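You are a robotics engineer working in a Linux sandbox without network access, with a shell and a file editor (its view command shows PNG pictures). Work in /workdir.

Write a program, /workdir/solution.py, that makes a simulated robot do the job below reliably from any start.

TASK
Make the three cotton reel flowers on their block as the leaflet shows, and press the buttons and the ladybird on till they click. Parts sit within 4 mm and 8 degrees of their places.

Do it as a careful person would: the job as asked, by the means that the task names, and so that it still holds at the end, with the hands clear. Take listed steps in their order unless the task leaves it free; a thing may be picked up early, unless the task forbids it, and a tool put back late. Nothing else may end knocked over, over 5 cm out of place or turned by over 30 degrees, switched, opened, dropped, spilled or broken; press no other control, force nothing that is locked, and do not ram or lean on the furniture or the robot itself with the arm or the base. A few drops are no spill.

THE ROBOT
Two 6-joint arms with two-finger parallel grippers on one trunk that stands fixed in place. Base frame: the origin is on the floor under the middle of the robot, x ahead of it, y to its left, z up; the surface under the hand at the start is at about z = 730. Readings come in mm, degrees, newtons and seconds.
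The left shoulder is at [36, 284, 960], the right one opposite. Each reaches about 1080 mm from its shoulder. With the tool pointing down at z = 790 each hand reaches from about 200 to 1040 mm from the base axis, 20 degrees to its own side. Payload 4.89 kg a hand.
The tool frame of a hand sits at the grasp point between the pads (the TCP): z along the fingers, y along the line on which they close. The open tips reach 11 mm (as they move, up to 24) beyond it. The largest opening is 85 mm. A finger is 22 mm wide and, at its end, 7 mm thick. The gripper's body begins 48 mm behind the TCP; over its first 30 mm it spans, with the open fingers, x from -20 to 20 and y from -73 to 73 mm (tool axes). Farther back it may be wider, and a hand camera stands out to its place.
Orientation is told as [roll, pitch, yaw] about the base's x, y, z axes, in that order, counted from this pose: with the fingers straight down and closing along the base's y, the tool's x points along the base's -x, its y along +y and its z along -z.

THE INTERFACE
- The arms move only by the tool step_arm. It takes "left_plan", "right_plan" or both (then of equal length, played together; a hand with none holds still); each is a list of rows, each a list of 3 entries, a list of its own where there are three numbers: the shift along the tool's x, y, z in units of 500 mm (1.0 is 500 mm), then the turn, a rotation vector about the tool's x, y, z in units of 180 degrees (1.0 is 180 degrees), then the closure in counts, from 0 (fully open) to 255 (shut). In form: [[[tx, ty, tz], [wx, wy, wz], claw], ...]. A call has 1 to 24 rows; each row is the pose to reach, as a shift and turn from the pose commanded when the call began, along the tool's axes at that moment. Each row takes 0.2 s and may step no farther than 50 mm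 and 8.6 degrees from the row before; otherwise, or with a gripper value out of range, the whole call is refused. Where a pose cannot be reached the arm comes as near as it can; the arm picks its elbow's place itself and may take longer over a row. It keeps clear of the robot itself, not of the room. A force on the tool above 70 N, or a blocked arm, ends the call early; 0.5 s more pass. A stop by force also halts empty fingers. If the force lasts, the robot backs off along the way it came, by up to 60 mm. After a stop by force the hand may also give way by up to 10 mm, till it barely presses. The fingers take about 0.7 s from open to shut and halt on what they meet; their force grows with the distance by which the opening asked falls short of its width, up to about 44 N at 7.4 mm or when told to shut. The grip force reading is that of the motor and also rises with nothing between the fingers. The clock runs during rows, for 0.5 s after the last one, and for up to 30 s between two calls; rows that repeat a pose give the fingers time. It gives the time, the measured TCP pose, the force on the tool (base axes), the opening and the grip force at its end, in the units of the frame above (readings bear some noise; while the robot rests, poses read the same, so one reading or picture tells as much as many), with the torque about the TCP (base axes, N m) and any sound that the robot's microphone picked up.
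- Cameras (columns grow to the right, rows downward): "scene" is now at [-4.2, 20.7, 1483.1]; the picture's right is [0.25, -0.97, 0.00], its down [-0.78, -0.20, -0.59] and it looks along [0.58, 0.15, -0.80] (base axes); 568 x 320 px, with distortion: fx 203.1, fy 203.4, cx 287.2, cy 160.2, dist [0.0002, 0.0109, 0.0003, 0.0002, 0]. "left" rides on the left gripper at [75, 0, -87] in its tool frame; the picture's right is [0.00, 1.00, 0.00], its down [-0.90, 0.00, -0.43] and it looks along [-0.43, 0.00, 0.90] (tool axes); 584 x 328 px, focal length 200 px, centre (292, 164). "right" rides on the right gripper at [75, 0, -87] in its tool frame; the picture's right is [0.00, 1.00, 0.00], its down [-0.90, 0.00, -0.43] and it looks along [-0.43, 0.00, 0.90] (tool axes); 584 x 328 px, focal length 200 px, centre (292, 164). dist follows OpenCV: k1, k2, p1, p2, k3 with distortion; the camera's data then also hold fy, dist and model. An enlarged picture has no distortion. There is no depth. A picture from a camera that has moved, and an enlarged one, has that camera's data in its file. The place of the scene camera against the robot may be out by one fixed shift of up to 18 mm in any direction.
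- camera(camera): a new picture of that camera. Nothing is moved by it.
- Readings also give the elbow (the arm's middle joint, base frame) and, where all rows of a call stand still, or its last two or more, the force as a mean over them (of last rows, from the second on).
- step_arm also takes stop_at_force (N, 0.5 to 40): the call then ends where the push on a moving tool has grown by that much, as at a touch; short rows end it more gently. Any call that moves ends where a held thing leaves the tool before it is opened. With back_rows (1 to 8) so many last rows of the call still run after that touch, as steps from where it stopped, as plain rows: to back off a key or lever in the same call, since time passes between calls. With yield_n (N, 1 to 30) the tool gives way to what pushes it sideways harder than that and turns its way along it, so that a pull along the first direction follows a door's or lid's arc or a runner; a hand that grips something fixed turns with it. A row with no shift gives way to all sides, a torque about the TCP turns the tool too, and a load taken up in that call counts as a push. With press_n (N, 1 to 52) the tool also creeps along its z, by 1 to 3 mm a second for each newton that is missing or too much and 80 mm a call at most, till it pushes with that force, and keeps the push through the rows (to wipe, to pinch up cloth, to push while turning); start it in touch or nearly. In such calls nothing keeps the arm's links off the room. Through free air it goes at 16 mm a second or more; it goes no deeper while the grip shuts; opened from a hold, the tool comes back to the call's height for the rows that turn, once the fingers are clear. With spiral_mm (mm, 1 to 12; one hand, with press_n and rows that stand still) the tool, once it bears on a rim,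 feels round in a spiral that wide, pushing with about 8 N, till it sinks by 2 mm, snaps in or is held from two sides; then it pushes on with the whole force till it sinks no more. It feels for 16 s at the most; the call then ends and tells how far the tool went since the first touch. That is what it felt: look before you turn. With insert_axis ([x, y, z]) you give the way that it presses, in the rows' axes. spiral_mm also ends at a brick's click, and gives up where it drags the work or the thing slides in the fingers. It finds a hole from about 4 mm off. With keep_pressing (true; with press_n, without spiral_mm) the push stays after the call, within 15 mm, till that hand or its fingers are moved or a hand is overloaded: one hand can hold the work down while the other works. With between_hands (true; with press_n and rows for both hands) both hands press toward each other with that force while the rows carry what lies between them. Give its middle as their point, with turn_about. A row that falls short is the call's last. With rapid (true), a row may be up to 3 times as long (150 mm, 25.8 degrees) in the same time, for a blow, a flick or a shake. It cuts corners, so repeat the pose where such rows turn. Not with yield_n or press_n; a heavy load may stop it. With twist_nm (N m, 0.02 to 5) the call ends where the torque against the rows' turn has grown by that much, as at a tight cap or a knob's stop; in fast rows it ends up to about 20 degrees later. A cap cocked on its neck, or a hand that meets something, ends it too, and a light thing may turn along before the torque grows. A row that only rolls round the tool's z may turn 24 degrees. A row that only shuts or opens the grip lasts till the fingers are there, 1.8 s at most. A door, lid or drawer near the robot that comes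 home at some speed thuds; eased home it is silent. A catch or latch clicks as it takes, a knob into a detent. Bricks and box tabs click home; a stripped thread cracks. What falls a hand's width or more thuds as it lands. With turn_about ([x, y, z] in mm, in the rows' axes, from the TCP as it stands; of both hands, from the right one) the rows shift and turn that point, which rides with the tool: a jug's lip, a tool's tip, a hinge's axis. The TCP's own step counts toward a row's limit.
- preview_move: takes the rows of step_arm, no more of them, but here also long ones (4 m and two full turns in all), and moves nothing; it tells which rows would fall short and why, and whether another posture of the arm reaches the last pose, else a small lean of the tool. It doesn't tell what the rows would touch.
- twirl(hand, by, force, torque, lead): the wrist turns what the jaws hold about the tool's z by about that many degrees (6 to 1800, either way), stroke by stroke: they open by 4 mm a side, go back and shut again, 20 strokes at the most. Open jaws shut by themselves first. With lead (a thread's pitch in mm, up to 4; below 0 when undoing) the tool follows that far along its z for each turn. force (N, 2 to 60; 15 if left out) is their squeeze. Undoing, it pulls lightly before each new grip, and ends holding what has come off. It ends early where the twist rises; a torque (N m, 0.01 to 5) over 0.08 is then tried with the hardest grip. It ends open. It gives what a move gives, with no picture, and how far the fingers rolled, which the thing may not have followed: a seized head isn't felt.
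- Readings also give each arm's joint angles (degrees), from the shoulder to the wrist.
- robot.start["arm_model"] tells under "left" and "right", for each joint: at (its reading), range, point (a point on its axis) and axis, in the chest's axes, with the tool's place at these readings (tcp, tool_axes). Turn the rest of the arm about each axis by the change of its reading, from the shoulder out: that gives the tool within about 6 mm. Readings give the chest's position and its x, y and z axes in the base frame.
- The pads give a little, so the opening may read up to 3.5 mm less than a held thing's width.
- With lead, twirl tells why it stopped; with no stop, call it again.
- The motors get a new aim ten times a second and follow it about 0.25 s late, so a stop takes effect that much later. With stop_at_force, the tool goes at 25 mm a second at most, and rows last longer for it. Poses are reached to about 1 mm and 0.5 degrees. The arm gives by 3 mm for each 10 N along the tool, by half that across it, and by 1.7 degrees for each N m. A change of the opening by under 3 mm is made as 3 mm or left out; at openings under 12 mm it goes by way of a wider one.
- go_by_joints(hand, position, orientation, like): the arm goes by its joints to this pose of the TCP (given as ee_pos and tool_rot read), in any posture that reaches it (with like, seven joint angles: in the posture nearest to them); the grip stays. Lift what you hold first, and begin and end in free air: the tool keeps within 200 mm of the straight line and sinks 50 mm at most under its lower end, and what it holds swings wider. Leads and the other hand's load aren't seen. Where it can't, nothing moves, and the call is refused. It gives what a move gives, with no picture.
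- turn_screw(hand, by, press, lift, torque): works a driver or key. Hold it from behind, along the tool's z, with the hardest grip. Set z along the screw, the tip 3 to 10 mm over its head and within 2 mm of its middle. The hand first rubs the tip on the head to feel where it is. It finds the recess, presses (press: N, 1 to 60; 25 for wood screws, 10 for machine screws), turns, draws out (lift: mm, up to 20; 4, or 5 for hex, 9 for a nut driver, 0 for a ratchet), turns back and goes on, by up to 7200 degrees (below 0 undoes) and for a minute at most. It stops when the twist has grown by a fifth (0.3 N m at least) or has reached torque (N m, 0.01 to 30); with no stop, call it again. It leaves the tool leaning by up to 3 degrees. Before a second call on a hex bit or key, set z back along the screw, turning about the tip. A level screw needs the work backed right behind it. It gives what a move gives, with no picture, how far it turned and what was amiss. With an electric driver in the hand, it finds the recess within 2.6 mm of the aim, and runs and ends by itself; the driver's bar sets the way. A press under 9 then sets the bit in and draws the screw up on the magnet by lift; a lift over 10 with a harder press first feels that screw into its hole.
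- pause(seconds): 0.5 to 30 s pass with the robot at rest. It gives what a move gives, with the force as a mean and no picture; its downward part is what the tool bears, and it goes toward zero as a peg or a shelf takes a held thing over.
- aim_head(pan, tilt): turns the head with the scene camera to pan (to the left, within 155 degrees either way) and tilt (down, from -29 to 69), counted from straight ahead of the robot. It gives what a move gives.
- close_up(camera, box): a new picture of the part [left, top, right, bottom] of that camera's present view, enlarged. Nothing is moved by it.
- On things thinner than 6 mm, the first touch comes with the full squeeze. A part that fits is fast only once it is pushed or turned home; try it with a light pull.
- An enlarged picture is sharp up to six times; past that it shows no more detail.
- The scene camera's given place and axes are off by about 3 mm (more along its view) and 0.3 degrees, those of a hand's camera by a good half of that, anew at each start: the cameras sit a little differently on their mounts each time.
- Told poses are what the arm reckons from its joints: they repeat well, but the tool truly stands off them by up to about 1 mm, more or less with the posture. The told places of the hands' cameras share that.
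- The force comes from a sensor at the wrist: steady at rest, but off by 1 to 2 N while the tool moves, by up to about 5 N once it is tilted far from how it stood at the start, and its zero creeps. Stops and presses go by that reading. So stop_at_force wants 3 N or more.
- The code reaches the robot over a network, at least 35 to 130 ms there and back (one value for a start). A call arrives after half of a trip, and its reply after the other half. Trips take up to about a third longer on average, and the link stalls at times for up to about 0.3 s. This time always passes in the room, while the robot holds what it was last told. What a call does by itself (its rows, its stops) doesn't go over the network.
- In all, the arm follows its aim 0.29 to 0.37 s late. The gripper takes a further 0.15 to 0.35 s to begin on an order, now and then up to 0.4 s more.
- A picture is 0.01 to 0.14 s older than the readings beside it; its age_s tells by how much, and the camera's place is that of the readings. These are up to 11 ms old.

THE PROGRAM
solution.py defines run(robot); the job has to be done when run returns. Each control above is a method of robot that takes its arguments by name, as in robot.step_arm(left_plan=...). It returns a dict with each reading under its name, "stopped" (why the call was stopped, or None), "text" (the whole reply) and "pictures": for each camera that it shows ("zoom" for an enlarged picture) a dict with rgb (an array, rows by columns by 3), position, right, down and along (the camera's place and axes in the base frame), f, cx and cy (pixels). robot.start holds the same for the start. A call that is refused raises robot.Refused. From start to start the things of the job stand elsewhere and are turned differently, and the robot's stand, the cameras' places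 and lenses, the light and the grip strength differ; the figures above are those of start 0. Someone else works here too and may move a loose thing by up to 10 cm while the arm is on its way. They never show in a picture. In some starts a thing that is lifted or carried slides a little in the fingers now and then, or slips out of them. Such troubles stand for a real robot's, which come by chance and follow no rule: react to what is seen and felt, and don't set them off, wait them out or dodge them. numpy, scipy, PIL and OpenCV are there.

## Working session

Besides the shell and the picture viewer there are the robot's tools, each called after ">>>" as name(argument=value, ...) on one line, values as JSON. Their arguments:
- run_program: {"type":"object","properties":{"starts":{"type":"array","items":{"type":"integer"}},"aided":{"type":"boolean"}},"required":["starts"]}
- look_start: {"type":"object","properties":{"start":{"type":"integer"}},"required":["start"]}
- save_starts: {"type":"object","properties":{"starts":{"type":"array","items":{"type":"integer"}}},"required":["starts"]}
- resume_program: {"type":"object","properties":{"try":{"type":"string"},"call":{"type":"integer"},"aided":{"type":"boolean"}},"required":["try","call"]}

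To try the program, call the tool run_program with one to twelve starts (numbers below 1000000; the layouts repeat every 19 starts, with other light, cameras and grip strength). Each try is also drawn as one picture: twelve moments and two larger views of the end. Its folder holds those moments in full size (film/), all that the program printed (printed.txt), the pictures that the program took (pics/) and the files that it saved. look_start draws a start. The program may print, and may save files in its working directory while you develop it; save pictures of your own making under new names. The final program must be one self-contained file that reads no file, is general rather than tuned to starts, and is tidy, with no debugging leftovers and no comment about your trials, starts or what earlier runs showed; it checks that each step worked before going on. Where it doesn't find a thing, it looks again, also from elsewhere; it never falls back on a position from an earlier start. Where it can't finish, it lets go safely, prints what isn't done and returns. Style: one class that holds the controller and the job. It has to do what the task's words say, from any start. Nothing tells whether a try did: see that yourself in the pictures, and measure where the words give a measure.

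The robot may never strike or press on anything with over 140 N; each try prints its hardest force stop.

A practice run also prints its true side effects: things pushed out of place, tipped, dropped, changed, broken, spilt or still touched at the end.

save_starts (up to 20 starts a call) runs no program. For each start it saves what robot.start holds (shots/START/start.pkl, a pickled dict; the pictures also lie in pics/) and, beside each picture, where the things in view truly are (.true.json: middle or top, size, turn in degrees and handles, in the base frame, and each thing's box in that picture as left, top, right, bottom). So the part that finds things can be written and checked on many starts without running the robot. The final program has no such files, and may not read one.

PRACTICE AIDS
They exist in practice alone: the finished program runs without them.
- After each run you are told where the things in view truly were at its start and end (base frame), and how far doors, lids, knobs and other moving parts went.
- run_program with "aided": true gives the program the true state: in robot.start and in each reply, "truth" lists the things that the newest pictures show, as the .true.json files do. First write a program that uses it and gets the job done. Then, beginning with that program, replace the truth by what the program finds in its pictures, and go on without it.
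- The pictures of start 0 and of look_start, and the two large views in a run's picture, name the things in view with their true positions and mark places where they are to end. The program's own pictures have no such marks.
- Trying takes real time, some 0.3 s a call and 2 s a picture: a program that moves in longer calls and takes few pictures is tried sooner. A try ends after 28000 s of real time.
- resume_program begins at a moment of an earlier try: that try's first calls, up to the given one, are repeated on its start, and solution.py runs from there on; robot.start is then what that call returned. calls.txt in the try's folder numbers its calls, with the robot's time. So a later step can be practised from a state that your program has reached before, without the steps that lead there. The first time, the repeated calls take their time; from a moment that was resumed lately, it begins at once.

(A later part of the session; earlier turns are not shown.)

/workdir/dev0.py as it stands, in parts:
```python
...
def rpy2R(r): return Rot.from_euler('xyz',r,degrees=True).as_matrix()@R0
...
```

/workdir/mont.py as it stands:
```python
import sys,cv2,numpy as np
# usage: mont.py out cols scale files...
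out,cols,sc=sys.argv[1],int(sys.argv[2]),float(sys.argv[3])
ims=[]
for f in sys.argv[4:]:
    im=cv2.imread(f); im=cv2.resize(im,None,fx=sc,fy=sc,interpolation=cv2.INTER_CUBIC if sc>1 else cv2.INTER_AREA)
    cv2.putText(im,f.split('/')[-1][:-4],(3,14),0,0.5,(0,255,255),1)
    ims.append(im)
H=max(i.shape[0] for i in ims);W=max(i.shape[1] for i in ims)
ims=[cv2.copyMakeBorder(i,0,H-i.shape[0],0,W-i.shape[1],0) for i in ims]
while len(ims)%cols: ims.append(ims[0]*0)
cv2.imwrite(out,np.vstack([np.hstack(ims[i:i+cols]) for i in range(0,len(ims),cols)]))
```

>>> run_program(starts=[0,1,4,6], aided=true)

```text
start 0: the program ran to its end; ended at 74 s after 61 calls; force stops 0; side effects: none; picture: runs/007_start0/film.png
truly, at the start (base frame, mm): flower block middle [452.0, 192.0, 751.0], turned 37.0 degrees; short green stem middle [585.0, 422.0, 801.0], turned 90.0 degrees; pink cotton reel middle [385.0, 597.0, 754.0], turned 36.0 degrees; pink tin flower middle [688.0, -98.0, 736.0], turned -139.0 degrees; long green stem middle [585.0, 538.0, 828.0], turned 90.0 degrees; purple cotton reel middle [362.0, 501.0, 758.0], turned -24.0 degrees; purple tin flower middle [432.0, -168.0, 744.0], turned -97.0 degrees; medium green stem middle [585.0, 480.0, 814.0], turned 90.0 degrees; orange cotton reel middle [521.0, 444.0, 758.0], turned 92.0 degrees; orange tin flower middle [551.0, -23.0, 744.0], turned -15.0 degrees; yellow button middle [373.0, 15.0, 743.0], turned -180.0 degrees; yellow button middle [689.0, -195.0, 735.0], turned 102.0 degrees; yellow button middle [584.0, -195.0, 735.0], turned 44.0 degrees; wooden ladybird middle [474.0, 15.0, 745.0], turned 38.0 degrees; petal board middle [490.0, -80.0, 734.0], turned -90.0 degrees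; flower leaflet middle [726.0, 200.0, 863.0], turned -90.0 degrees
truly, at the end (base frame, mm): flower block middle [452.0, 192.0, 751.0], turned 37.0 degrees; short green stem middle [585.0, 422.0, 801.0], turned 90.0 degrees; pink cotton reel middle [385.0, 597.0, 754.0], turned 36.0 degrees; pink tin flower middle [688.0, -98.0, 736.0], turned -139.0 degrees; long green stem middle [585.0, 538.0, 828.0], turned 90.0 degrees; purple cotton reel middle [362.0, 501.0, 758.0], turned -24.0 degrees; purple tin flower middle [432.0, -168.0, 744.0], turned -97.0 degrees; medium green stem middle [585.0, 480.0, 814.0], turned 90.0 degrees; orange cotton reel middle [521.0, 444.0, 758.0], turned 92.0 degrees; orange tin flower middle [551.0, -23.0, 744.0], turned -15.0 degrees; yellow button middle [373.0, 15.0, 743.0], turned -180.0 degrees; yellow button middle [689.0, -195.0, 735.0], turned 102.0 degrees; yellow button middle [584.0, -195.0, 735.0], turned 44.0 degrees; wooden ladybird middle [474.0, 15.0, 745.0], turned 38.0 degrees; stem board middle [490.0, 480.0, 747.0], turned -90.0 degrees; stencilled yellow t-shirt middle [704.0, 705.0, 762.0], its own corners (two of the hem, then the upper outer ends) [[700.0, 784.0, 731.0], [708.0, 712.0, 731.0], [606.0, 656.0, 731.0], [781.0, 760.0, 731.0]], the middle of its top edge [682.0, 621.0, 735.0], 21% lying open
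3.5] 497.7 294.0 180.0 (328, 584, 3)
left move [457.  183.3 880. ] err [-0.2 -0.1 -0.3] [0.04 0.14 0.2 ] None F [0.1, -0.3, -0.5] op 85.0
zoom [174.1  91.3 409.  223.3] 497.3 293.1 180.6 (328, 584, 3)
left move [452. 182. 930.] err [0.  0.  0.3] [-0.1 -0.2 -0.1] None F [0.0, -0.6, 0.0] op 85.0
zoom [195.9  87.7 389.  196.2] 605.0 290.6 230.7 (328, 584, 3)
left move [ 450.  500. 1050.] err [ 0.2  0.1 -0.6] [-0.2  0.1  0. ] None F [0.2, -0.4, 0.0] op 85.0
right move [452. 192. 930.] err [-0.4  0.7 -0.1] [-0.1  0.   0. ] None F [0.2, 0.1, 0.5] op 85.0
right move [451.6 192.7 929.9] err [ 0.5 -0.5  0.1] [0.1 0.  0. ] None F [0.6, 0.2, 0.4] op 85.0
right move [452.  192.2 929.9] err [0.  0.  0.1] [0. 0. 0.] None F [0.5, -0.1, 0.6] op 0.0
right move [452.  192.2 929.9] err [0. 0. 0.] [0. 0. 0.] None F [0.0, -0.3, 0.5] op 42.7
right move [442. 192. 880.] err [-0.1 -0.2  0.6] [0.  0.1 0. ] None F [0.4, -0.1, 0.5] op 85.0
zoom [175.3  91.7 409.1 223. ] 499.9 291.5 180.6 (328, 584, 3)
right move [447.  200.7 880. ] err [0.2 0.3 0. ] [-0.04 -0.14 -0.2 ] None F [-0.2, -0.1, 0.4] op 85.0
zoom [174.3  91.5 408.8 223.2] 498.4 293.1 180.6 (328, 584, 3)
right move [457.  200.7 880. ] err [ 0.  -0.3 -0.2] [-0.14 -0.04  0.4 ] None F [-0.5, -0.2, 0.7] op 85.0
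zoom [174.2  91.1 409.1 223. ] 497.6 292.9 181.3 (328, 584, 3)
right move [457.  200.7 930. ] err [-0.3 -0.1  0.3] [-0.05 -0.09 -0.1 ] None F [0.2, 0.8, 0.2] op 85.0
zoom [195.3  87.3 388.6 195.9] 604.5 292.2 231.7 (328, 584, 3)
right move [483.7 173.7 874.1] err [ 0.1 -0.3 -0.3] [ 0.46  0.08 -0.27] None F [-0.5, 0.5, -0.5] op 85.0
zoom [174.1  91.7 408.7 223.5] 498.1 293.5 179.9 (328, 584, 3)
right move [411.9 168.8 870.1] err [0.1 0.5 0.1] [-0.31  0.17  0.03] None F [0.1, 1.4, 0.9] op 85.0
zoom [174.7  91.6 409.2 223.4] 498.1 292.1 180.2 (328, 584, 3)
right move [447.  183.3 880. ] err [-0.5 -0.6  0. ] [ 0.02 -0.36  0.2 ] None F [-0.4, -0.3, 0.2] op 85.0
zoom [175.3  91.9 409.5 223.5] 498.8 291.0 179.7 (328, 584, 3)
right move [457.  183.3 880. ] err [ 0.2  0.3 -0.3] [-0.05  0.09  0.  ] None F [-0.3, 0.2, 0.2] op 85.0
zoom [174.7  91.4 409.5 223.3] 497.7 291.8 180.5 (328, 584, 3)
right move [452. 182. 930.] err [ 0.   0.  -0.2] [ 0.1 -0.1 -0. ] None F [0.2, 0.2, 0.0] op 85.0
zoom [195.4  87.3 389.  196. ] 603.7 291.4 231.4 (328, 584, 3)
right move [ 450. -500. 1050.] err [ 0.2 -0.4 -0.8] [ 0.1  0.4 -0. ] None F [0.5, 0.1, 0.1] op 85.0
zoom [215.9 111.2 335.  178.1] 969.0 339.9 233.4 (319, 568, 3)
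real 52.5650908946991

start 1: the program ran to its end; ended at 74 s after 61 calls; force stops 0; side effects: none; picture: runs/007_start1/film.png
truly, at the start (base frame, mm): flower block middle [465.0, 153.0, 751.0], turned -98.0 degrees; short green stem middle [570.0, 366.0, 801.0], turned 91.0 degrees; pink cotton reel middle [518.0, 442.0, 758.0], turned 85.0 degrees; pink tin flower middle [635.0, -229.0, 742.0], turned -8.0 degrees; long green stem middle [568.0, 482.0, 828.0], turned 91.0 degrees; purple cotton reel middle [505.0, 493.0, 758.0], turned 77.0 degrees; purple tin flower middle [507.0, -244.0, 742.0], turned -148.0 degrees; medium green stem middle [569.0, 424.0, 814.0], turned 91.0 degrees; orange cotton reel middle [354.0, 391.0, 758.0], turned -158.0 degrees; orange tin flower middle [563.0, -53.0, 744.0], turned -110.0 degrees; yellow button middle [367.0, -73.0, 743.0], turned 59.0 degrees; yellow button middle [611.0, -115.0, 743.0], turned -97.0 degrees; yellow button middle [560.0, -123.0, 743.0], turned -130.0 degrees; wooden ladybird middle [432.0, -32.0, 743.0], turned 61.0 degrees; flower leaflet middle [717.0, 147.0, 863.0], turned -89.0 degrees; stem board middle [474.0, 422.0, 747.0], turned -89.0 degrees
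truly, at the end (base frame, mm): flower block middle [465.0, 153.0, 751.0], turned -98.0 degrees; short green stem middle [570.0, 366.0, 801.0], turned 91.0 degrees; pink cotton reel middle [518.0, 442.0, 758.0], turned 85.0 degrees; pink tin flower middle [635.0, -229.0, 742.0], turned -8.0 degrees; long green stem middle [568.0, 482.0, 828.0], turned 91.0 degrees; purple cotton reel middle [505.0, 493.0, 758.0], turned 77.0 degrees; purple tin flower middle [507.0, -244.0, 742.0], turned -148.0 degrees; medium green stem middle [569.0, 424.0, 814.0], turned 91.0 degrees; orange cotton reel middle [354.0, 391.0, 758.0], turned -158.0 degrees; orange tin flower middle [563.0, -53.0, 744.0], turned -110.0 degrees; yellow button middle [367.0, -73.0, 743.0], turned 59.0 degrees; yellow button middle [611.0, -115.0, 743.0], turned -97.0 degrees; yellow button middle [560.0, -123.0, 743.0], turned -130.0 degrees; wooden ladybird middle [432.0, -32.0, 743.0], turned 61.0 degrees; stem board middle [474.0, 422.0, 747.0], turned -89.0 degrees; stencilled yellow t-shirt middle [704.0, 655.0, 762.0], its own corners (two of the hem, then the upper outer ends) [[699.0, 734.0, 731.0], [708.0, 662.0, 731.0], [606.0, 606.0, 731.0], [781.0, 710.0, 731.0]], the middle of its top edge [682.0, 572.0, 735.0], 21% lying open
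498.4 290.0 180.8 (328, 584, 3)
left move [470.  144.3 880. ] err [-0.5  0.2 -0.1] [-0.1   0.17 -0.1 ] None F [-1.0, 0.2, 0.2] op 85.1
zoom [173.9  91.1 408.7 223. ] 497.7 293.7 181.3 (328, 584, 3)
left move [465. 143. 930.] err [ 0.1 -0.6 -0.9] [-0.2 -0.2  0.3] None F [0.2, 1.0, -0.4] op 85.1
zoom [195.6  88.5 389.3 197.3] 603.3 290.6 227.6 (328, 584, 3)
left move [ 450.  500. 1050.] err [ 0.8 -0.3  2.3] [ 0.2  0.3 -0. ] None F [-0.3, 0.2, -0.2] op 85.1
right move [465. 153. 930.] err [-0.8  0.2 -0.5] [-0.1  0.   0. ] None F [0.0, -0.6, 0.3] op 85.1
right move [464.2 153.2 929.5] err [ 0.  -0.1  0. ] [0.1 0.  0. ] None F [0.0, -0.6, 0.1] op 85.1
right move [464.3 153.1 929.5] err [0. 0. 0.] [0. 0. 0.] None F [0.1, -0.5, 0.2] op 0.0
right move [464.3 153.1 929.5] err [0. 0. 0.] [0. 0. 0.] None F [-0.1, -0.3, 0.3] op 42.5
right move [455. 153. 880.] err [ 0.2 -0.1  0.9] [-0.1  0.1  0. ] None F [0.2, 0.1, 0.2] op 85.1
zoom [175.5  91.4 409.1 222.6] 500.3 291.2 181.5 (328, 584, 3)
right move [460.  161.7 880. ] err [-0.4 -0.6 -0.8] [-0.05  0.09  0.2 ] None F [0.1, -0.3, 0.1] op 85.1
zoom [175.   91.2 410.5 223.5] 496.2 290.1 180.5 (328, 584, 3)
right move [470.  161.7 880. ] err [0.1 0.7 0.2] [-0.05 -0.09 -0.1 ] None F [0.1, -0.1, 0.0] op 85.1
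zoom [175.1  92.1 409.1 223.6] 499.2 291.8 179.3 (328, 584, 3)
right move [470.  161.7 930. ] err [ 0.4 -0.4  0.3] [-0.05 -0.09 -0.  ] None F [0.3, 0.0, -0.7] op 85.1
zoom [194.7  87.4 388.  195.9] 604.6 294.0 231.5 (328, 584, 3)
right move [496.7 134.7 874.1] err [0.2 0.6 0.1] [ 0.19 -0.22 -0.23] None F [0.7, -1.3, -2.1] op 85.1
zoom [173.6  91.4 408.1 223.1] 498.4 294.9 180.8 (328, 584, 3)
right move [424.9 129.8 870.1] err [-1.  -0.7 -0.5] [0.06 0.27 0.27] None F [1.0, 1.1, 0.4] op 85.1
zoom [174.7  93.1 408.5 224.5] 499.6 293.0 177.0 (328, 584, 3)
right move [460.  144.3 880. ] err [ 0.9 -0.   0.8] [-0.09  0.05 -0.2 ] None F [-0.2, 0.2, -0.2] op 85.1
zoom [175.9  91.1 409.7 222.5] 499.6 290.0 182.0 (328, 584, 3)
right move [470.  144.3 880. ] err [-0.4  0.5  0.1] [-0.22 -0.01  0.2 ] None F [0.0, -0.1, -0.2] op 85.1
zoom [174.4  91.2 409.  223. ] 498.1 292.7 181.2 (328, 584, 3)
right move [465. 143. 930.] err [ 0.  -0.9 -0.7] [ 0.4 -0.2 -0.1] None F [0.4, 0.0, 0.0] op 85.1
zoom [195.5  87.3 389.4 196.3] 602.2 290.6 230.8 (328, 584, 3)
right move [ 450. -500. 1050.] err [-0.4  0.4  1.1] [0.1 0.2 0.2] None F [0.0, -0.1, -0.5] op 85.1
zoom [217.2 107.5 354.9 184.8] 950.0 288.7 217.4 (319, 568, 3)
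real 52.74768424034119

start 4: the program ran to its end; ended at 70 s after 61 calls; force stops 0; side effects: none; picture: runs/007_start4/film.png
truly, at the start (base frame, mm): flower block middle [407.0, 110.0, 751.0], turned 130.0 degrees; short green stem middle [535.0, 322.0, 801.0], turned 90.0 degrees; pink cotton reel middle [426.0, 523.0, 750.0], turned 44.0 degrees; pink tin flower middle [588.0, -171.0, 742.0], turned -46.0 degrees; long green stem middle [535.0, 438.0, 828.0], turned 90.0 degrees; purple cotton reel middle [326.0, 497.0, 754.0], turned -55.0 degrees; purple tin flower middle [569.0, -276.0, 744.0], turned 63.0 degrees; medium green stem middle [535.0, 380.0, 814.0], turned 90.0 degrees; orange cotton reel middle [326.0, 435.0, 758.0], turned -119.0 degrees; orange tin flower middle [313.0, -107.0, 744.0], turned 51.0 degrees; yellow button middle [419.0, -75.0, 741.0], turned 168.0 degrees; yellow button middle [385.0, -165.0, 743.0], turned -80.0 degrees; yellow button middle [425.0, -294.0, 735.0], turned -90.0 degrees; wooden ladybird middle [470.0, -74.0, 743.0], turned -128.0 degrees; flower leaflet middle [676.0, 100.0, 863.0], turned -90.0 degrees; petal board middle [440.0, -180.0, 734.0], turned -90.0 degrees
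truly, at the end (base frame, mm): flower block middle [407.0, 110.0, 751.0], turned 130.0 degrees; short green stem middle [535.0, 322.0, 801.0], turned 90.0 degrees; pink cotton reel middle [426.0, 523.0, 750.0], turned 44.0 degrees; pink tin flower middle [588.0, -171.0, 742.0], turned -46.0 degrees; long green stem middle [535.0, 438.0, 828.0], turned 90.0 degrees; purple cotton reel middle [326.0, 497.0, 754.0], turned -55.0 degrees; purple tin flower middle [569.0, -276.0, 744.0], turned 63.0 degrees; medium green stem middle [535.0, 380.0, 814.0], turned 90.0 degrees; orange cotton reel middle [326.0, 435.0, 758.0], turned -119.0 degrees; orange tin flower middle [313.0, -107.0, 744.0], turned 51.0 degrees; yellow button middle [419.0, -75.0, 741.0], turned 168.0 degrees; yellow button middle [385.0, -165.0, 743.0], turned -80.0 degrees; yellow button middle [425.0, -294.0, 735.0], turned -90.0 degrees; wooden ladybird middle [470.0, -74.0, 743.0], turned -128.0 degrees; stem board middle [440.0, 380.0, 747.0], turned -90.0 degrees; stencilled yellow t-shirt middle [654.0, 605.0, 762.0], its own corners (two of the hem, then the upper outer ends) [[649.0, 684.0, 731.0], [658.0, 612.0, 731.0], [556.0, 556.0, 731.0], [731.0, 660.0, 731.0]], the middle of its top edge [632.0, 521.0, 735.0], 21% lying open
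9.6 292.4 180.5 (328, 584, 3)
left move [412.  101.3 880. ] err [ 0.  -0.  -0.7] [ 0.04  0.14 -0.3 ] None F [-0.9, 1.2, -0.4] op 85.2
zoom [174.2  91.4 409.5 223.5] 496.7 292.4 180.3 (328, 584, 3)
left move [407. 100. 930.] err [ 0.5  0.5 -0.3] [-0.1 -0.2  0.1] None F [-0.5, 0.6, 0.1] op 85.2
zoom [195.9  87.3 389.7 196.1] 603.1 289.6 231.2 (328, 584, 3)
left move [ 450.  500. 1050.] err [-1.1 -0.4  1.8] [0.  0.  0.1] None F [0.3, 0.3, 0.2] op 85.2
right move [407. 110. 930.] err [ 0.2 -0.1 -0.4] [-0.1  0.   0. ] None F [-0.1, -0.5, 0.0] op 85.2
right move [407.2 109.9 929.6] err [0. 0. 0.] [0. 0. 0.] None F [-0.2, -0.3, 0.3] op 85.2
right move [407.2 109.9 929.6] err [0. 0. 0.] [0. 0. 0.] None F [-0.2, -0.5, 0.3] op 0.0
right move [407.2 109.9 929.6] err [0.  0.  0.1] [0. 0. 0.] None F [-0.1, -0.5, 0.2] op 42.0
right move [397. 110. 880.] err [-0.2  0.8  0.4] [-0.1  0.   0. ] None F [-0.1, 0.1, 0.5] op 84.8
zoom [174.4  91.6 408.4 223.1] 499.2 293.5 180.6 (328, 584, 3)
right move [402.  118.7 880. ] err [-0.1 -0.5  0.2] [ 0.05 -0.09 -0.1 ] None F [-0.2, -0.7, 0.1] op 84.8
zoom [174.9  91.1 409.4 222.8] 498.4 291.6 181.6 (328, 584, 3)
right move [412.  118.7 880. ] err [-0.3 -0.2 -0.3] [ 0.04 -0.14  0.1 ] None F [-0.3, -0.2, 0.1] op 84.8
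zoom [174.5  91.4 409.4 223.3] 497.6 292.1 180.5 (328, 584, 3)
right move [412.  118.7 930. ] err [ 0.5 -0.1  0.3] [0.01 0.22 0.2 ] None F [0.1, 0.0, -0.3] op 84.8
zoom [195.4  87.4 388.7 195.9] 604.6 291.8 231.5 (328, 584, 3)
right move [438.7  91.7 874.1] err [ 0.   0.1 -0. ] [ 0.16 -0.09 -0.18] None F [1.6, 0.2, 1.1] op 84.8
zoom [174.2  91.5 408.8 223.2] 498.2 293.2 180.6 (328, 584, 3)
right move [366.9  86.8 870.1] err [-0.3  0.6  0.7] [ 0.13 -0.04  0.23] None F [-0.9, -0.1, 2.3] op 84.8
zoom [174.1  90.9 408.1 222.4] 499.2 294.2 182.3 (328, 584, 3)
right move [402.  101.3 880. ] err [ 0.2 -0.8 -1. ] [-0.21  0.24 -0.4 ] None F [-0.3, -0.2, 0.0] op 84.8
zoom [175.   92.7 410.  224.8] 496.9 290.8 177.0 (328, 584, 3)
right move [412.  101.3 880. ] err [0.4 0.9 0. ] [-0.12 -0.19  0.2 ] None F [-0.3, -0.3, -0.2] op 84.8
zoom [175.6  91.3 410.2 223.1] 498.1 289.8 180.9 (328, 584, 3)
right move [407. 100. 930.] err [ 0.  -0.2 -0.2] [ 0.1 -0.  -0.1] None F [-0.1, -0.1, -0.4] op 84.8
zoom [195.2  87.4 388.8 196.2] 603.3 292.0 230.9 (328, 584, 3)
right move [ 450. -500. 1050.] err [ 0.   0.2 -0.5] [0.2 0.2 0.2] None F [-0.1, 0.2, 0.0] op 84.8
zoom [228.7 116.  362.2 191. ] 922.0 248.9 187.8 (319, 568, 3)
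real 50.00649857521057

start 6: the program ran to its end; ended at 71 s after 61 calls; force stops 0; side effects: none; picture: runs/007_start6/film.png
truly, at the start (base frame, mm): flower block middle [472.0, 66.0, 751.0], turned -95.0 degrees; short green stem middle [585.0, 272.0, 801.0], turned 90.0 degrees; pink cotton reel middle [490.0, 388.0, 758.0], turned 48.0 degrees; pink tin flower middle [633.0, -281.0, 743.0], turned 125.0 degrees; long green stem middle [585.0, 388.0, 828.0], turned 90.0 degrees; purple cotton reel middle [394.0, 407.0, 758.0], turned 3.0 degrees; purple tin flower middle [366.0, -237.0, 744.0], turned -125.0 degrees; medium green stem middle [585.0, 330.0, 814.0], turned 90.0 degrees; orange cotton reel middle [493.0, 318.0, 758.0], turned -97.0 degrees; orange tin flower middle [575.0, -181.0, 744.0], turned 90.0 degrees; yellow button middle [387.0, -145.0, 743.0], turned -63.0 degrees; yellow button middle [444.0, -201.0, 743.0], turned -106.0 degrees; yellow button middle [459.0, -349.0, 735.0], turned -95.0 degrees; wooden ladybird middle [553.0, -120.0, 742.0], turned 32.0 degrees; flower leaflet middle [726.0, 50.0, 863.0], turned -90.0 degrees; petal board middle [490.0, -230.0, 734.0], turned -90.0 degrees
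truly, at the end (base frame, mm): flower block middle [472.0, 66.0, 751.0], turned -95.0 degrees; short green stem middle [585.0, 272.0, 801.0], turned 90.0 degrees; pink cotton reel middle [490.0, 388.0, 758.0], turned 48.0 degrees; pink tin flower middle [633.0, -281.0, 743.0], turned 125.0 degrees; long green stem middle [585.0, 388.0, 828.0], turned 90.0 degrees; purple cotton reel middle [394.0, 407.0, 758.0], turned 3.0 degrees; purple tin flower middle [366.0, -237.0, 744.0], turned -125.0 degrees; medium green stem middle [585.0, 330.0, 814.0], turned 90.0 degrees; orange cotton reel middle [493.0, 318.0, 758.0], turned -97.0 degrees; orange tin flower middle [575.0, -181.0, 744.0], turned 90.0 degrees; yellow button middle [387.0, -145.0, 743.0], turned -63.0 degrees; yellow button middle [444.0, -201.0, 743.0], turned -106.0 degrees; yellow button middle [459.0, -349.0, 735.0], turned -95.0 degrees; wooden ladybird middle [553.0, -120.0, 742.0], turned 32.0 degrees; stem board middle [490.0, 330.0, 747.0], turned -90.0 degrees; stencilled yellow t-shirt middle [704.0, 555.0, 762.0], its own corners (two of the hem, then the upper outer ends) [[700.0, 634.0, 731.0], [708.0, 562.0, 731.0], [606.0, 506.0, 731.0], [781.0, 610.0, 731.0]], the middle of its top edge [682.0, 472.0, 735.0], 21% lying open
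 498.2 294.7 179.8 (328, 584, 3)
left move [477.   57.3 880. ] err [ 0.8  0.5 -0.4] [ 0.06 -0.31  0.  ] None F [-0.5, -0.2, -0.5] op 85.2
zoom [176.   91.7 410.8 223.6] 497.7 288.5 179.8 (328, 584, 3)
left move [472.  56. 930.] err [-0.8 -0.5 -0.1] [-0.1  0.  -0.2] None F [0.3, -0.3, -0.7] op 85.2
zoom [194.8  88.1 388.  196.7] 604.5 293.8 229.2 (328, 584, 3)
left move [ 450.  500. 1050.] err [-0.9  0.4 -0.3] [-0.3  0.3  0.2] None F [0.3, 0.9, -0.4] op 85.2
right move [472.  66. 930.] err [ 0.4 -0.5  0. ] [0.  0.1 0. ] None F [-0.5, 0.5, 0.1] op 85.2
right move [472.4  65.5 930. ] err [-1.2 -0.1 -0.2] [0. 0. 0.] None F [-0.3, -0.1, -0.3] op 85.2
right move [471.3  65.4 929.9] err [0. 0. 0.] [0. 0. 0.] None F [-0.6, 0.0, -0.4] op 0.0
right move [471.3  65.4 929.9] err [0. 0. 0.] [0. 0. 0.] None F [-0.4, -0.2, -0.3] op 42.0
right move [462.  66. 880.] err [0.4 0.4 0.3] [0. 0. 0.] None F [0.2, 0.4, -0.2] op 85.2
zoom [174.4  91.  408.8 222.7] 498.4 293.0 181.8 (328, 584, 3)
right move [467.   74.7 880. ] err [ 0.   0.4 -0.3] [-0.05  0.09  0.2 ] None F [-0.4, 0.1, 0.0] op 85.2
zoom [174.6  91.9 409.2 223.7] 498.1 292.2 179.4 (328, 584, 3)
right move [477.   74.7 880. ] err [0.2 0.2 0.2] [-0.1  -0.17 -0.3 ] None F [-0.5, 0.1, -0.3] op 85.2
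zoom [174.6  91.7 408.7 223.3] 498.8 292.9 180.2 (328, 584, 3)
right move [477.   74.7 930. ] err [ 0.  -1.  -0.2] [0.  0.  0.3] None F [-0.6, -0.1, -0.7] op 85.2
zoom [194.7  86.8 388.5 195.7] 602.8 293.2 232.5 (328, 584, 3)
right move [503.7  47.7 874.1] err [0.2 0.4 0.6] [ 0.31  0.17 -0.18] None F [-1.2, 0.7, -0.6] op 85.2
zoom [174.3  92.2 408.  223.5] 499.9 294.1 179.4 (328, 584, 3)
right move [431.9  42.8 870.1] err [-1.3  0.3  0.1] [-0.31 -0.41  0.13] None F [0.7, 0.3, -0.8] op 85.2
zoom [174.9  91.9 408.7 223.2] 499.9 292.5 180.1 (328, 584, 3)
right move [467.   57.3 880. ] err [ 0.7  0.1 -0.8] [ 0.15  0.26 -0.1 ] None F [0.2, 0.4, -0.2] op 85.2
zoom [174.3  91.1 409.8 223.4] 496.2 291.9 180.7 (328, 584, 3)
right move [477.   57.3 880. ] err [-0.2 -0.1 -0.1] [-0.05  0.09  0.  ] None F [-0.8, -0.3, -0.3] op 85.2
zoom [174.3  91.5 408.9 223.3] 498.1 293.0 180.4 (328, 584, 3)
right move [472.  56. 930.] err [ 0.5 -0.5  0.1] [ 0.1 -0.1  0.1] None F [0.0, -0.1, -0.8] op 85.2
zoom [195.9  87.6 389.2 196.2] 604.5 290.3 230.7 (328, 584, 3)
right move [ 450. -500. 1050.] err [-1.8  1.   0.2] [-0.1 -0.3 -0.2] None F [-0.1, 1.0, -0.7] op 85.2
zoom [245.4 113.4 368.3 182.4] 949.9 193.0 216.3 (319, 568, 3)
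real 49.794419288635254
```

```bash
cd /workdir; ls runs runs/007*; tail -n1 runs/00[7-9]*/printed.txt
```

```text
runs:
002_start0
003_start0
004_start0
005_start0
006_start0
007_start0
007_start1
007_start4
007_start6

runs/007_start0:
cal.pkl
calls.txt
film
film.png
pics
printed.txt
solution.py

runs/007_start1:
cal.pkl
calls.txt
film
film.png
pics
printed.txt
solution.py

runs/007_start4:
cal.pkl
calls.txt
film
film.png
pics
printed.txt
solution.py

runs/007_start6:
cal.pkl
calls.txt
film
film.png
pics
printed.txt
solution.py
==> runs/007_start0/printed.txt <==
real 52.5650908946991

==> runs/007_start1/printed.txt <==
real 52.74768424034119

==> runs/007_start4/printed.txt <==
real 50.00649857521057

==> runs/007_start6/printed.txt <==
real 49.794419288635254
```

```bash
cd /workdir; cat > cal.py <<'EOF'
import pickle,numpy as np,cv2,sys
from scipy.optimize import least_squares
exec(open('dev0.py').read())
def leaves(p):
    im=p['rgb'].astype(np.float32)+4
    g=np.log(im[...,1]/im[...,0])
    g=cv2.GaussianBlur(g,(0,0),0.7)
    m=((g>0.05)&(im[...,1]>im[...,2]*1.1)).astype(np.uint8)
    n,lab,st,c=cv2.connectedComponentsWithStats(m)
    out=[]
    for i in range(1,n):
        x,y,w,h,a=st[i]
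        if a<60 or x==0 or y==0 or x+w==m.shape[1] or y+h==m.shape[0]: continue
        vv,uu=np.nonzero(lab==i)
        P=back(p,np.c_[uu,vv]+.5,772); wgt=((P-p['position'])@p['along'])**3
        A=wgt.sum()/p['f']**2/(p['position'][2]-772)
        C=(P*wgt[:,None]).sum(0)/wgt.sum()
        out.append((C,A))
    return out
def back(p,uv,z):
    d=p['along']+np.outer((uv[:,0]-p['cx'])/p['f'],p['right'])+np.outer((uv[:,1]-p['cy'])/p['f'],p['down'])
    return p['position']+d*((z-p['position'][2])/d[:,2])[:,None]
if __name__=='__main__':
  for s in (0,1,4,6):
    out,T=pickle.load(open(f'runs/007_start{s}/cal.pkl','rb'))
    b=[t for t in T if t['name']=='flower block'][0]; B=np.array(b['centre']); Rb=Rot.from_euler('z',b['yaw'],degrees=True).as_matrix()
    model=np.array([[x+dx,dy] for x in(-82,0,82) for dx,dy in((-20,21),(17,24),(-13,-25))])
    for h in ('left','right'):
        obs=[];offs=[]
        for k,o in enumerate([o for o in out if o['tag']=='block' and o['hand']==h]):
            p=o['pic']; R=rpy2R(o['rot']); offs.append(R.T@(p['position']-o['pos']))
            for C,A in leaves(p):
                q=(Rb.T@(C-B))[:2]; j=np.argmin(np.linalg.norm(model-q,axis=1))
                if np.linalg.norm(model[j]-q)<8 and 70<A<200: obs.append((j,p['position'],(C-p['position']),R,k,A))
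        J=np.array([o[0] for o in obs]);O=np.array([o[1] for o in obs]);Dr=np.array([o[2] for o in obs]);Rs=np.array([o[3] for o in obs]);K=np.array([o[4] for o in obs])
        def res(x,rot=1):
            o=O+Rs@x[:3]; w=Rs@np.radians(x[3:6]); d=Dr+np.cross(w,Dr)
            P=o+d*((772-o[:,2])/d[:,2])[:,None]
            return (((P-B)@Rb)[:,:2]-x[6:].reshape(-1,2)[J]).ravel()
        x0=np.r_[np.zeros(6),model.ravel()]
        r=least_squares(res,x0)
        e=r.fun.reshape(-1,2)
        print(s,h,len(obs),'told off',np.round(np.mean(offs,0),2),np.round(np.std(offs,0),2),'corr',np.round(r.x[:6],2),'true',np.round(np.mean(offs,0)+r.x[:3],2),'rms',np.round(np.sqrt((e**2).mean()),2),'A',np.round(np.mean([o[5] for o in obs])))
        print('    per view',[tuple(np.round(e[K==k].mean(0),1).tolist()) for k in range(9)])
        M=r.x[6:].reshape(-1,2)
        print('    ',np.round(M,1).tolist())
EOF
python3 cal.py; python3 mont.py pics/a.png 4 0.85 $(for s in 0 1 4 6; do F=($(ls runs/007_start$s/pics/*zoom.png)); echo ${F[0]} ${F[1]} ${F[3]} ${F[-1]}; done)
```

```text
0 left 60 told off [ 75.05  -0.26 -87.58] [0.88 0.76 0.14] corr [-1.58  5.08 -2.37  0.01 -0.02  3.42] true [ 73.47   4.81 -89.95] rms 0.66 A 126.0
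    per view [(0.0, 0.2), (0.0, 0.4), (0.4, 0.3), (0.1, 0.2), (0.4, -1.6), (-2.2, 0.7), (-0.2, 0.2), (0.1, 0.1), (0.1, 0.4)]
     [[-98.0, 25.2], [-64.8, 25.0], [-96.5, -19.8], [-17.0, 20.5], [16.5, 20.1], [-15.6, -24.1], [64.1, 15.6], [97.4, 14.9], [65.9, -29.1]]
0 right 57 told off [ 75.17   0.16 -87.81] [0.37 0.5  0.14] corr [-5.63  3.01 -1.18 -0.05  0.51  1.64] true [ 69.54   3.17 -88.99] rms 0.61 A 126.0
    per view [(-0.1, 0.4), (0.3, 0.6), (0.1, 0.3), (-0.0, 0.5), (0.4, -1.5), (-1.9, 0.5), (-0.3, -0.1), (-0.0, 0.1), (-0.0, 0.2)]
     [[-95.8, 23.3], [-63.4, 24.2], [-92.8, -20.2], [-16.7, 21.1], [15.8, 21.6], [-14.0, -22.3], [62.6, 18.3], [95.1, 18.7], [65.5, -25.0]]
1 left 53 told off [ 75.28   0.17 -87.37] [0.8  0.75 0.22] corr [-6.8   0.32  2.21 -0.11  0.63  1.46] true [ 68.48   0.49 -85.17] rms 0.69 A 121.0
    per view [(-0.2, -0.4), (-0.3, -0.4), (-0.5, -0.2), (-0.0, 0.0), (0.8, 1.8), (0.8, -1.4), (-0.0, -0.2), (-0.2, 0.0), (-0.3, -0.2)]
     [[-94.5, 22.4], [-63.1, 22.7], [-91.8, -21.3], [-16.8, 19.8], [15.1, 20.6], [-13.8, -23.4], [61.7, 17.5], [93.2, 18.4], [64.6, -25.4]]
1 right 50 told off [ 7.501e+01  5.000e-02 -8.780e+01] [0.4  0.48 0.28] corr [-4.93  1.15 -0.82 -0.22  0.17  2.17] true [ 70.08   1.2  -88.62] rms 0.55 A 122.0
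    per view [(-0.2, -0.5), (-0.3, -0.2), (-0.5, -0.3), (0.1, 0.0), (0.7, 1.4), (1.2, -1.4), (0.1, -0.2), (-0.1, -0.0), (-0.1, -0.1)]
     [[-96.2, 25.2], [-63.9, 25.3], [-94.3, -19.7], [-16.2, 21.9], [16.6, 22.3], [-13.6, -22.6], [64.4, 19.0], [97.2, 19.0], [67.0, -25.3]]
4 left 65 told off [ 74.92   0.3  -87.44] [0.7  0.64 0.2 ] corr [-4.43 -2.98 -1.22 -0.15  0.61 -1.82] true [ 70.49  -2.68 -88.66] rms 0.7 A 127.0
    per view [(0.1, -0.2), (-0.2, -0.1), (0.3, -0.0), (0.0, 0.0), (-2.0, -1.1), (0.2, 1.6), (0.3, -0.4), (0.3, -0.5), (0.1, -0.0)]
     [[-98.0, 17.5], [-65.7, 19.9], [-93.0, -26.2], [-17.7, 19.5], [15.1, 21.9], [-12.5, -24.4], [63.3, 21.6], [96.2, 24.4], [68.2, -22.3]]
4 right 59 told off [ 75.03  -0.09 -87.81] [0.37 0.33 0.18] corr [-5.41 -0.58 -0.62 -0.14  0.84 -2.22] true [ 69.62  -0.68 -88.43] rms 0.52 A 126.0
    per view [(0.2, -0.3), (0.2, 0.1), (0.3, -0.0), (0.1, 0.0), (-1.5, -0.8), (0.1, 1.2), (0.2, -0.1), (0.1, -0.1), (0.0, 0.0)]
     [[-99.0, 18.5], [-66.4, 21.0], [-93.5, -25.2], [-18.9, 20.7], [13.5, 23.3], [-13.7, -22.9], [61.1, 23.2], [93.7, 26.2], [66.1, -20.6]]
6 left 48 told off [ 75.04  -0.37 -87.61] [0.81 0.67 0.15] corr [-5.49 -0.86 -0.22 -0.08  0.53  1.48] true [ 69.55  -1.23 -87.83] rms 0.6 A 117.0
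    per view [(-0.3, -0.2), (-0.4, -0.4), (-0.4, -0.2), (0.1, -0.0), (0.8, 1.5), (0.6, -1.4), (0.2, -0.0), (-0.2, 0.0), (-0.3, -0.2)]
     [[-93.5, 23.7], [-61.5, 23.6], [-91.2, -21.2], [-14.5, 20.4], [17.6, 20.8], [-12.0, -23.4], [64.6, 17.7], [96.8, 18.0], [67.3, -26.0]]
6 right 54 told off [ 7.511e+01  7.000e-02 -8.791e+01] [0.58 0.52 0.23] corr [-6.49  1.91  1.61 -0.35  0.73  0.36] true [ 68.62   1.98 -86.3 ] rms 0.72 A 119.0
    per view [(-0.2, 0.1), (-0.5, -0.4), (-0.5, -0.3), (0.1, 0.0), (0.9, 1.7), (0.6, -1.4), (0.0, 0.1), (-0.3, -0.1), (-0.6, -0.1)]
     [[-94.1, 22.6], [-62.9, 22.6], [-91.5, -21.8], [-16.7, 20.4], [15.2, 21.2], [-13.4, -22.7], [61.6, 18.8], [93.7, 19.1], [64.9, -23.9]]
```

View /workdir/pics/a.png

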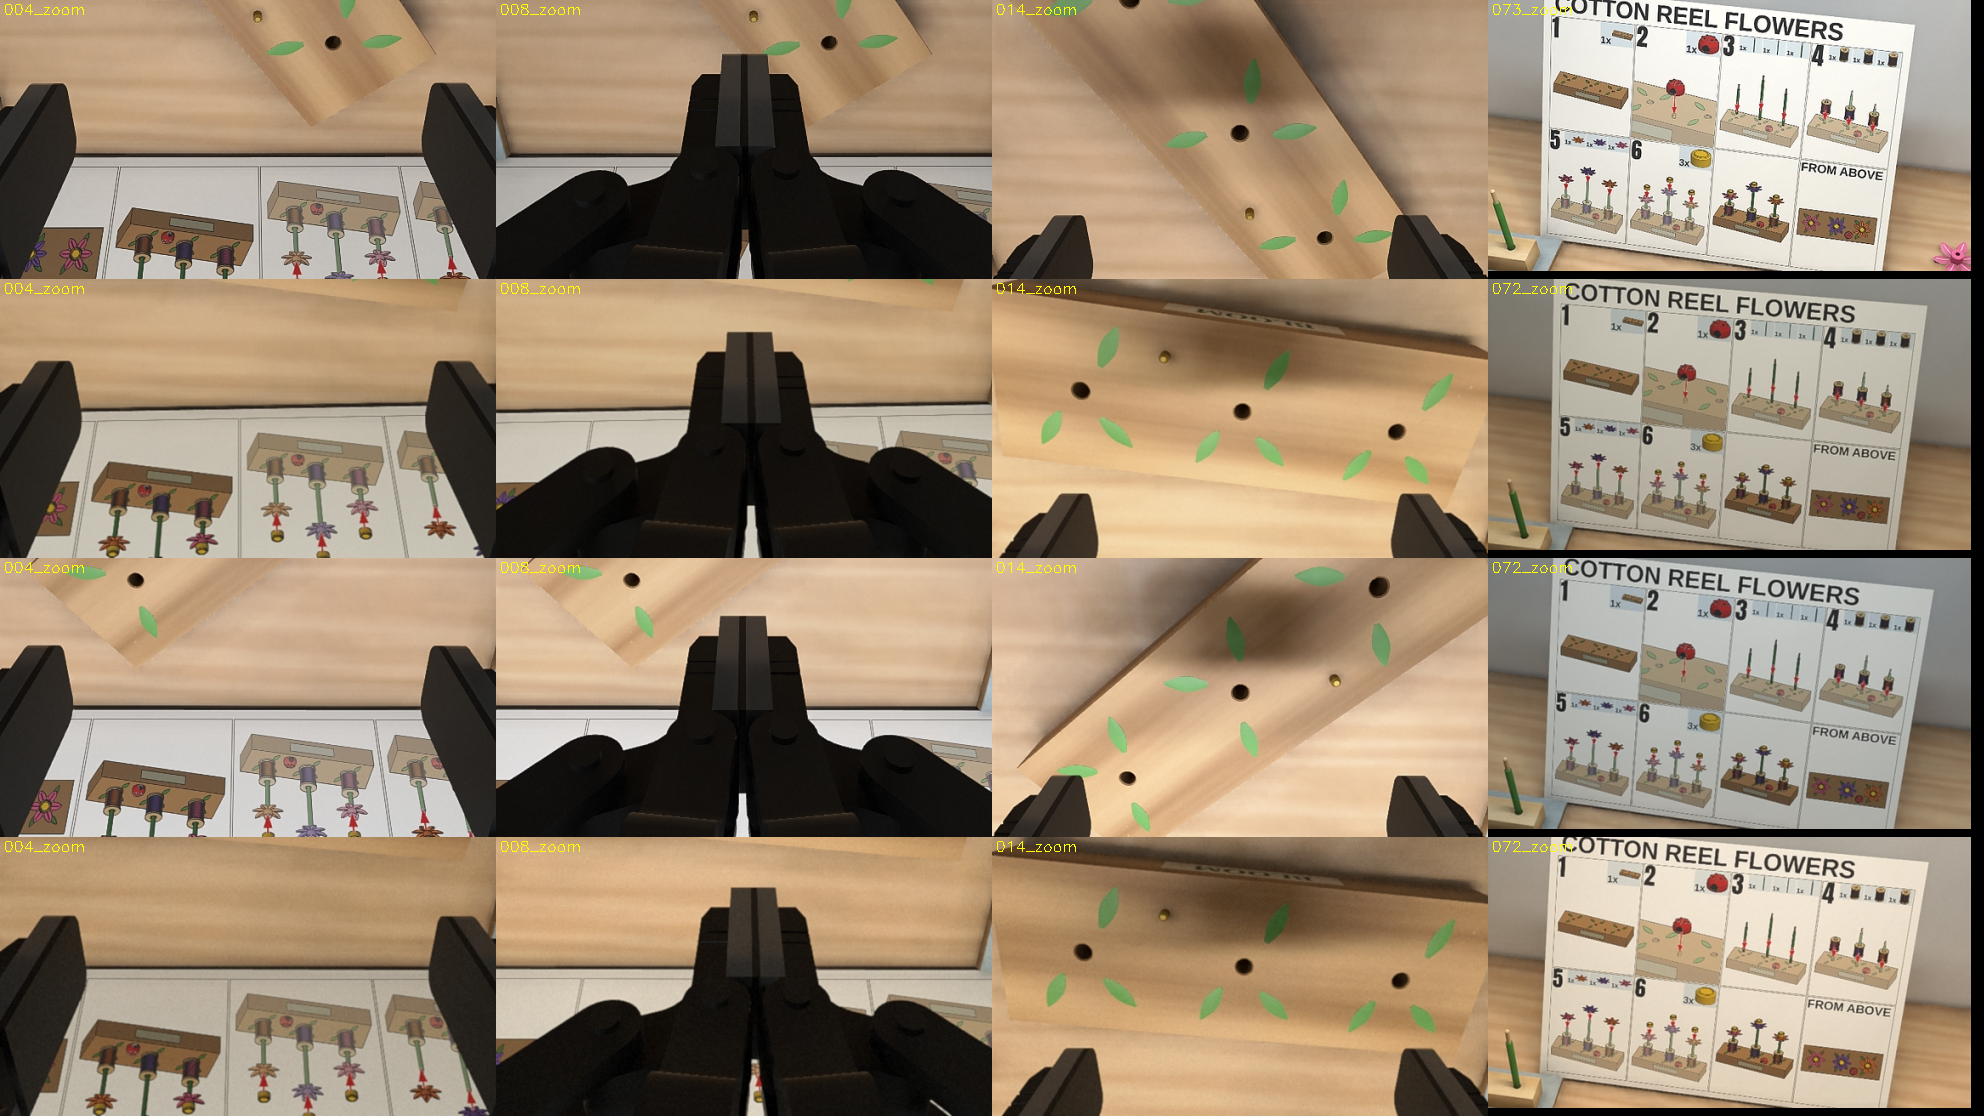

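```bash
cd /workdir; cat > cal2.py <<'EOF'
from cal import *
np.set_printoptions(suppress=True,linewidth=200)
def leaves2(p):
    im=p['rgb'].astype(np.float32)+4
    g=cv2.GaussianBlur(np.log(im[...,1]/im[...,0]),(0,0),0.7)
    m=((g>0.0)&(im[...,1]>im[...,2]*1.1)&(im.max(2)>45)).astype(np.uint8)
    dark=cv2.dilate((im.max(2)<50).astype(np.uint8),np.ones((5,5)))
    n,lab,st,c=cv2.connectedComponentsWithStats(m)
    out=[]
    for i in range(1,n):
        x,y,w,h,a=st[i]
        if a<60 or x==0 or y==0 or x+w==m.shape[1] or y+h==m.shape[0]: continue
        vv,uu=np.nonzero(lab==i)
        if dark[vv,uu].any(): continue
        P=back(p,np.c_[uu,vv]+.5,772); wgt=((P-p['position'])@p['along'])**3
        A=wgt.sum()/p['f']**2/(p['position'][2]-772)
        C=(P*wgt[:,None]).sum(0)/wgt.sum()
        out.append((C,A))
    return out
for s in (0,1,4,6):
    out,T=pickle.load(open(f'runs/007_start{s}/cal.pkl','rb'))
    b=[t for t in T if t['name']=='flower block'][0]; B=np.array(b['centre']); Rb=Rot.from_euler('z',b['yaw'],degrees=True).as_matrix()
    l0=np.array(((-17,21),(16,21),(-14,-23)),float)
    model=np.array([[x+dx,dy] for x in(-80,0,80) for dx,dy in l0])
    for h in ('left','right'):
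        obs=[];offs=[];RR=[];rr=[]
        for k,o in enumerate([o for o in out if o['tag']=='block' and o['hand']==h]):
            p=o['pic']; R=rpy2R(o['rot']); offs.append(p['position']-o['pos']); RR.append(R)
            Rc=np.c_[p['right'],p['down'],p['along']]; rr.append(Rot.from_matrix(R.T@Rc@np.c_[[0,1,0],[-.903,0,-.43],[-.43,0,.903]].T).as_rotvec(degrees=True))
            L=leaves2(p); Am=np.median([a for c,a in L])
            for C,A in L:
                q=(Rb.T@(C-B))[:2]; j=np.argmin(np.linalg.norm(model-q,axis=1))
                if np.linalg.norm(model[j]-q)<8 and .9*Am<A<1.1*Am: obs.append((j,p['position'],(C-p['position']),R,k,np.array(o['pos'])))
        Aa=np.vstack([np.c_[R,np.eye(3)] for R in RR]); sol=np.linalg.lstsq(Aa,np.ravel(offs),rcond=None)[0]
        print(s,h,'told: tool',np.round(sol[:3],2),'base',np.round(sol[3:],2),'res',np.round(np.std(Aa@sol-np.ravel(offs)),2),'rot',np.round(np.mean(rr,0),2),np.round(np.std(rr,0),2))
        J=np.array([o[0] for o in obs]);O=np.array([o[1] for o in obs]);Dr=np.array([o[2] for o in obs]);Rs=np.array([o[3] for o in obs]);K=np.array([o[4] for o in obs]);TP=np.array([o[5] for o in obs])
        def res(x):
            o=TP+Rs@x[:3]; w=Rs@np.radians(x[3:6]); d=Dr+np.cross(w,Dr)
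            P=o+d*((772+x[13]-o[:,2])/d[:,2])[:,None]
            M=np.array([[xx+dx,dy] for xx in(-80,0,80) for dx,dy in x[6:12].reshape(3,2)])
            return np.r_[(((P-B)@Rb@Rot.from_euler('z',x[12],degrees=True).as_matrix())[:,:2]-M[J]).ravel(),x[12]*.5]
        r=least_squares(res,np.r_[75,0,-87.5,np.zeros(3),l0.ravel(),0,0])
        e=r.fun[:-1].reshape(-1,2)
        print('     cam',np.round(r.x[:6],2),'leaf',np.round(r.x[6:12],1),'yaw,z',np.round(r.x[12:],2),'rms',np.round(np.sqrt((e**2).mean()),2))
        print('     per view',[tuple(np.round(e[K==k].mean(0),1).tolist()) for k in range(9)])
EOF
python3 cal2.py
```

```text
0 left told: tool [ 75.1    0.02 -87.96] base [ 0.27 -1.14 -0.44] res 0.11 rot [-0.01  0.01  0.06] [0.05 0.05 0.03]
     cam [ 71.36   1.21 -82.01   0.05   0.2    0.69] leaf [-17.4  20.4  15.2  22.1 -13.2 -23.3] yaw,z [-0.8  -5.33] rms 0.17
     per view [(-0.0, -0.0), (-0.1, -0.1), (0.2, 0.1), (-0.2, -0.2), (0.1, 0.1), (-0.1, -0.2), (-0.2, -0.1), (0.1, 0.1), (0.0, 0.2)]
0 right told: tool [ 75.08   0.05 -87.31] base [-0.42  0.41  0.52] res 0.14 rot [ 0.01 -0.01  0.03] [0.05 0.04 0.03]
     cam [ 70.63  -0.32 -85.24  -0.15   0.35  -0.47] leaf [-17.3  20.3  15.3  22.  -13.1 -23.4] yaw,z [ 0.16 -5.58] rms 0.19
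     per view [(-0.0, -0.2), (0.3, 0.2), (0.1, -0.2), (-0.3, 0.0), (-0.1, -0.0), (0.0, -0.4), (-0.3, 0.1), (0.2, 0.1), (-0.0, 0.0)]
1 left told: tool [ 75.13  -0.04 -86.97] base [-0.71  0.84  0.45] res 0.16 rot [-0.02 -0.02  0.01] [0.03 0.04 0.03]
     cam [ 71.37  -1.42 -82.64  -0.05   0.18   0.03] leaf [-17.1  20.4  15.4  22.  -13.  -23.4] yaw,z [-0.05 -5.79] rms 0.16
     per view [(0.0, 0.1), (0.2, -0.0), (-0.3, 0.1), (0.2, -0.1), (-0.1, -0.0), (-0.2, -0.2), (0.2, -0.0), (-0.1, 0.1), (-0.0, -0.0)]
1 right told: tool [ 75.14   0.09 -87.21] base [ 0.6  -0.12  0.59] res 0.2 rot [ 0.01 -0.02  0.04] [0.04 0.04 0.03]
     cam [ 68.64   0.01 -81.29  -0.01   0.35   0.69] leaf [-17.1  20.3  15.5  22.  -13.  -23.5] yaw,z [-0.57 -5.94] rms 0.18
     per view [(-0.2, 0.1), (0.1, -0.1), (-0.2, -0.1), (0.2, 0.1), (-0.1, -0.1), (0.3, -0.0), (nan, nan), (0.1, -0.0), (-0.1, 0.1)]
4 left told: tool [ 74.96   0.07 -87.76] base [ 0.11  0.94 -0.29] res 0.2 rot [ 0.02 -0.    0.02] [0.08 0.08 0.04]
     cam [ 70.36   0.42 -81.3    0.08   0.51  -0.15] leaf [-17.5  20.3  15.1  22.  -13.4 -23.3] yaw,z [-0.19 -5.39] rms 0.24
     per view [(0.3, 0.2), (-0.0, -0.3), (-0.1, -0.0), (-0.1, 0.3), (0.3, -0.1), (-0.0, 0.2), (-0.1, -0.2), (0.1, -0.1), (-0.1, -0.2)]
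4 right told: tool [ 75.08   0.01 -87.03] base [ 0.26 -0.42  0.77] res 0.14 rot [ 0.04 -0.01  0.02] [0.07 0.1  0.03]
     cam [ 71.11   2.23 -82.38   0.01   0.46  -0.68] leaf [-17.7  21.2  14.9  22.9 -13.6 -22.5] yaw,z [ 0.15 -5.74] rms 0.23
     per view [(0.2, 0.0), (0.1, 0.2), (-0.1, 0.0), (-0.2, 0.2), (0.2, -0.1), (0.2, 0.1), (-0.1, -0.0), (0.0, -0.3), (-0.2, -0.2)]
6 left told: tool [ 75.01  -0.1  -87.06] base [-0.03 -1.1   0.51] res 0.13 rot [-0.   -0.03 -0.03] [0.07 0.06 0.04]
     cam [ 70.53  -1.78 -83.8    0.21   0.4    0.13] leaf [-16.7  19.7  15.8  21.3 -12.6 -24.1] yaw,z [-0.53 -5.66] rms 0.15
     per view [(0.1, -0.1), (0.1, -0.1), (-0.1, 0.1), (0.2, 0.0), (0.0, 0.1), (-0.2, 0.0), (-0.2, -0.2), (-0.1, 0.1), (0.1, 0.2)]
6 right told: tool [ 75.03  -0.08 -86.69] base [-0.38  0.6   1.27] res 0.14 rot [ 0.01 -0.06 -0.02] [0.08 0.06 0.03]
     cam [ 71.95   1.99 -83.33  -0.08   0.27  -0.34] leaf [-17.1  20.7  15.5  22.4 -13.  -23.1] yaw,z [-0.21 -6.65] rms 0.15
     per view [(0.1, -0.0), (-0.0, 0.1), (-0.3, 0.1), (0.2, 0.1), (0.1, -0.1), (-0.0, -0.0), (-0.0, 0.1), (0.1, -0.2), (-0.2, 0.2)]/workdir/cal2.py:45: RuntimeWarning: Mean of empty slice.
  print('     per view',[tuple(np.round(e[K==k].mean(0),1).tolist()) for k in range(9)])
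numpy/_core/_methods.py:136: RuntimeWarning: invalid value encountered in divide
  ret = um.true_divide(
```

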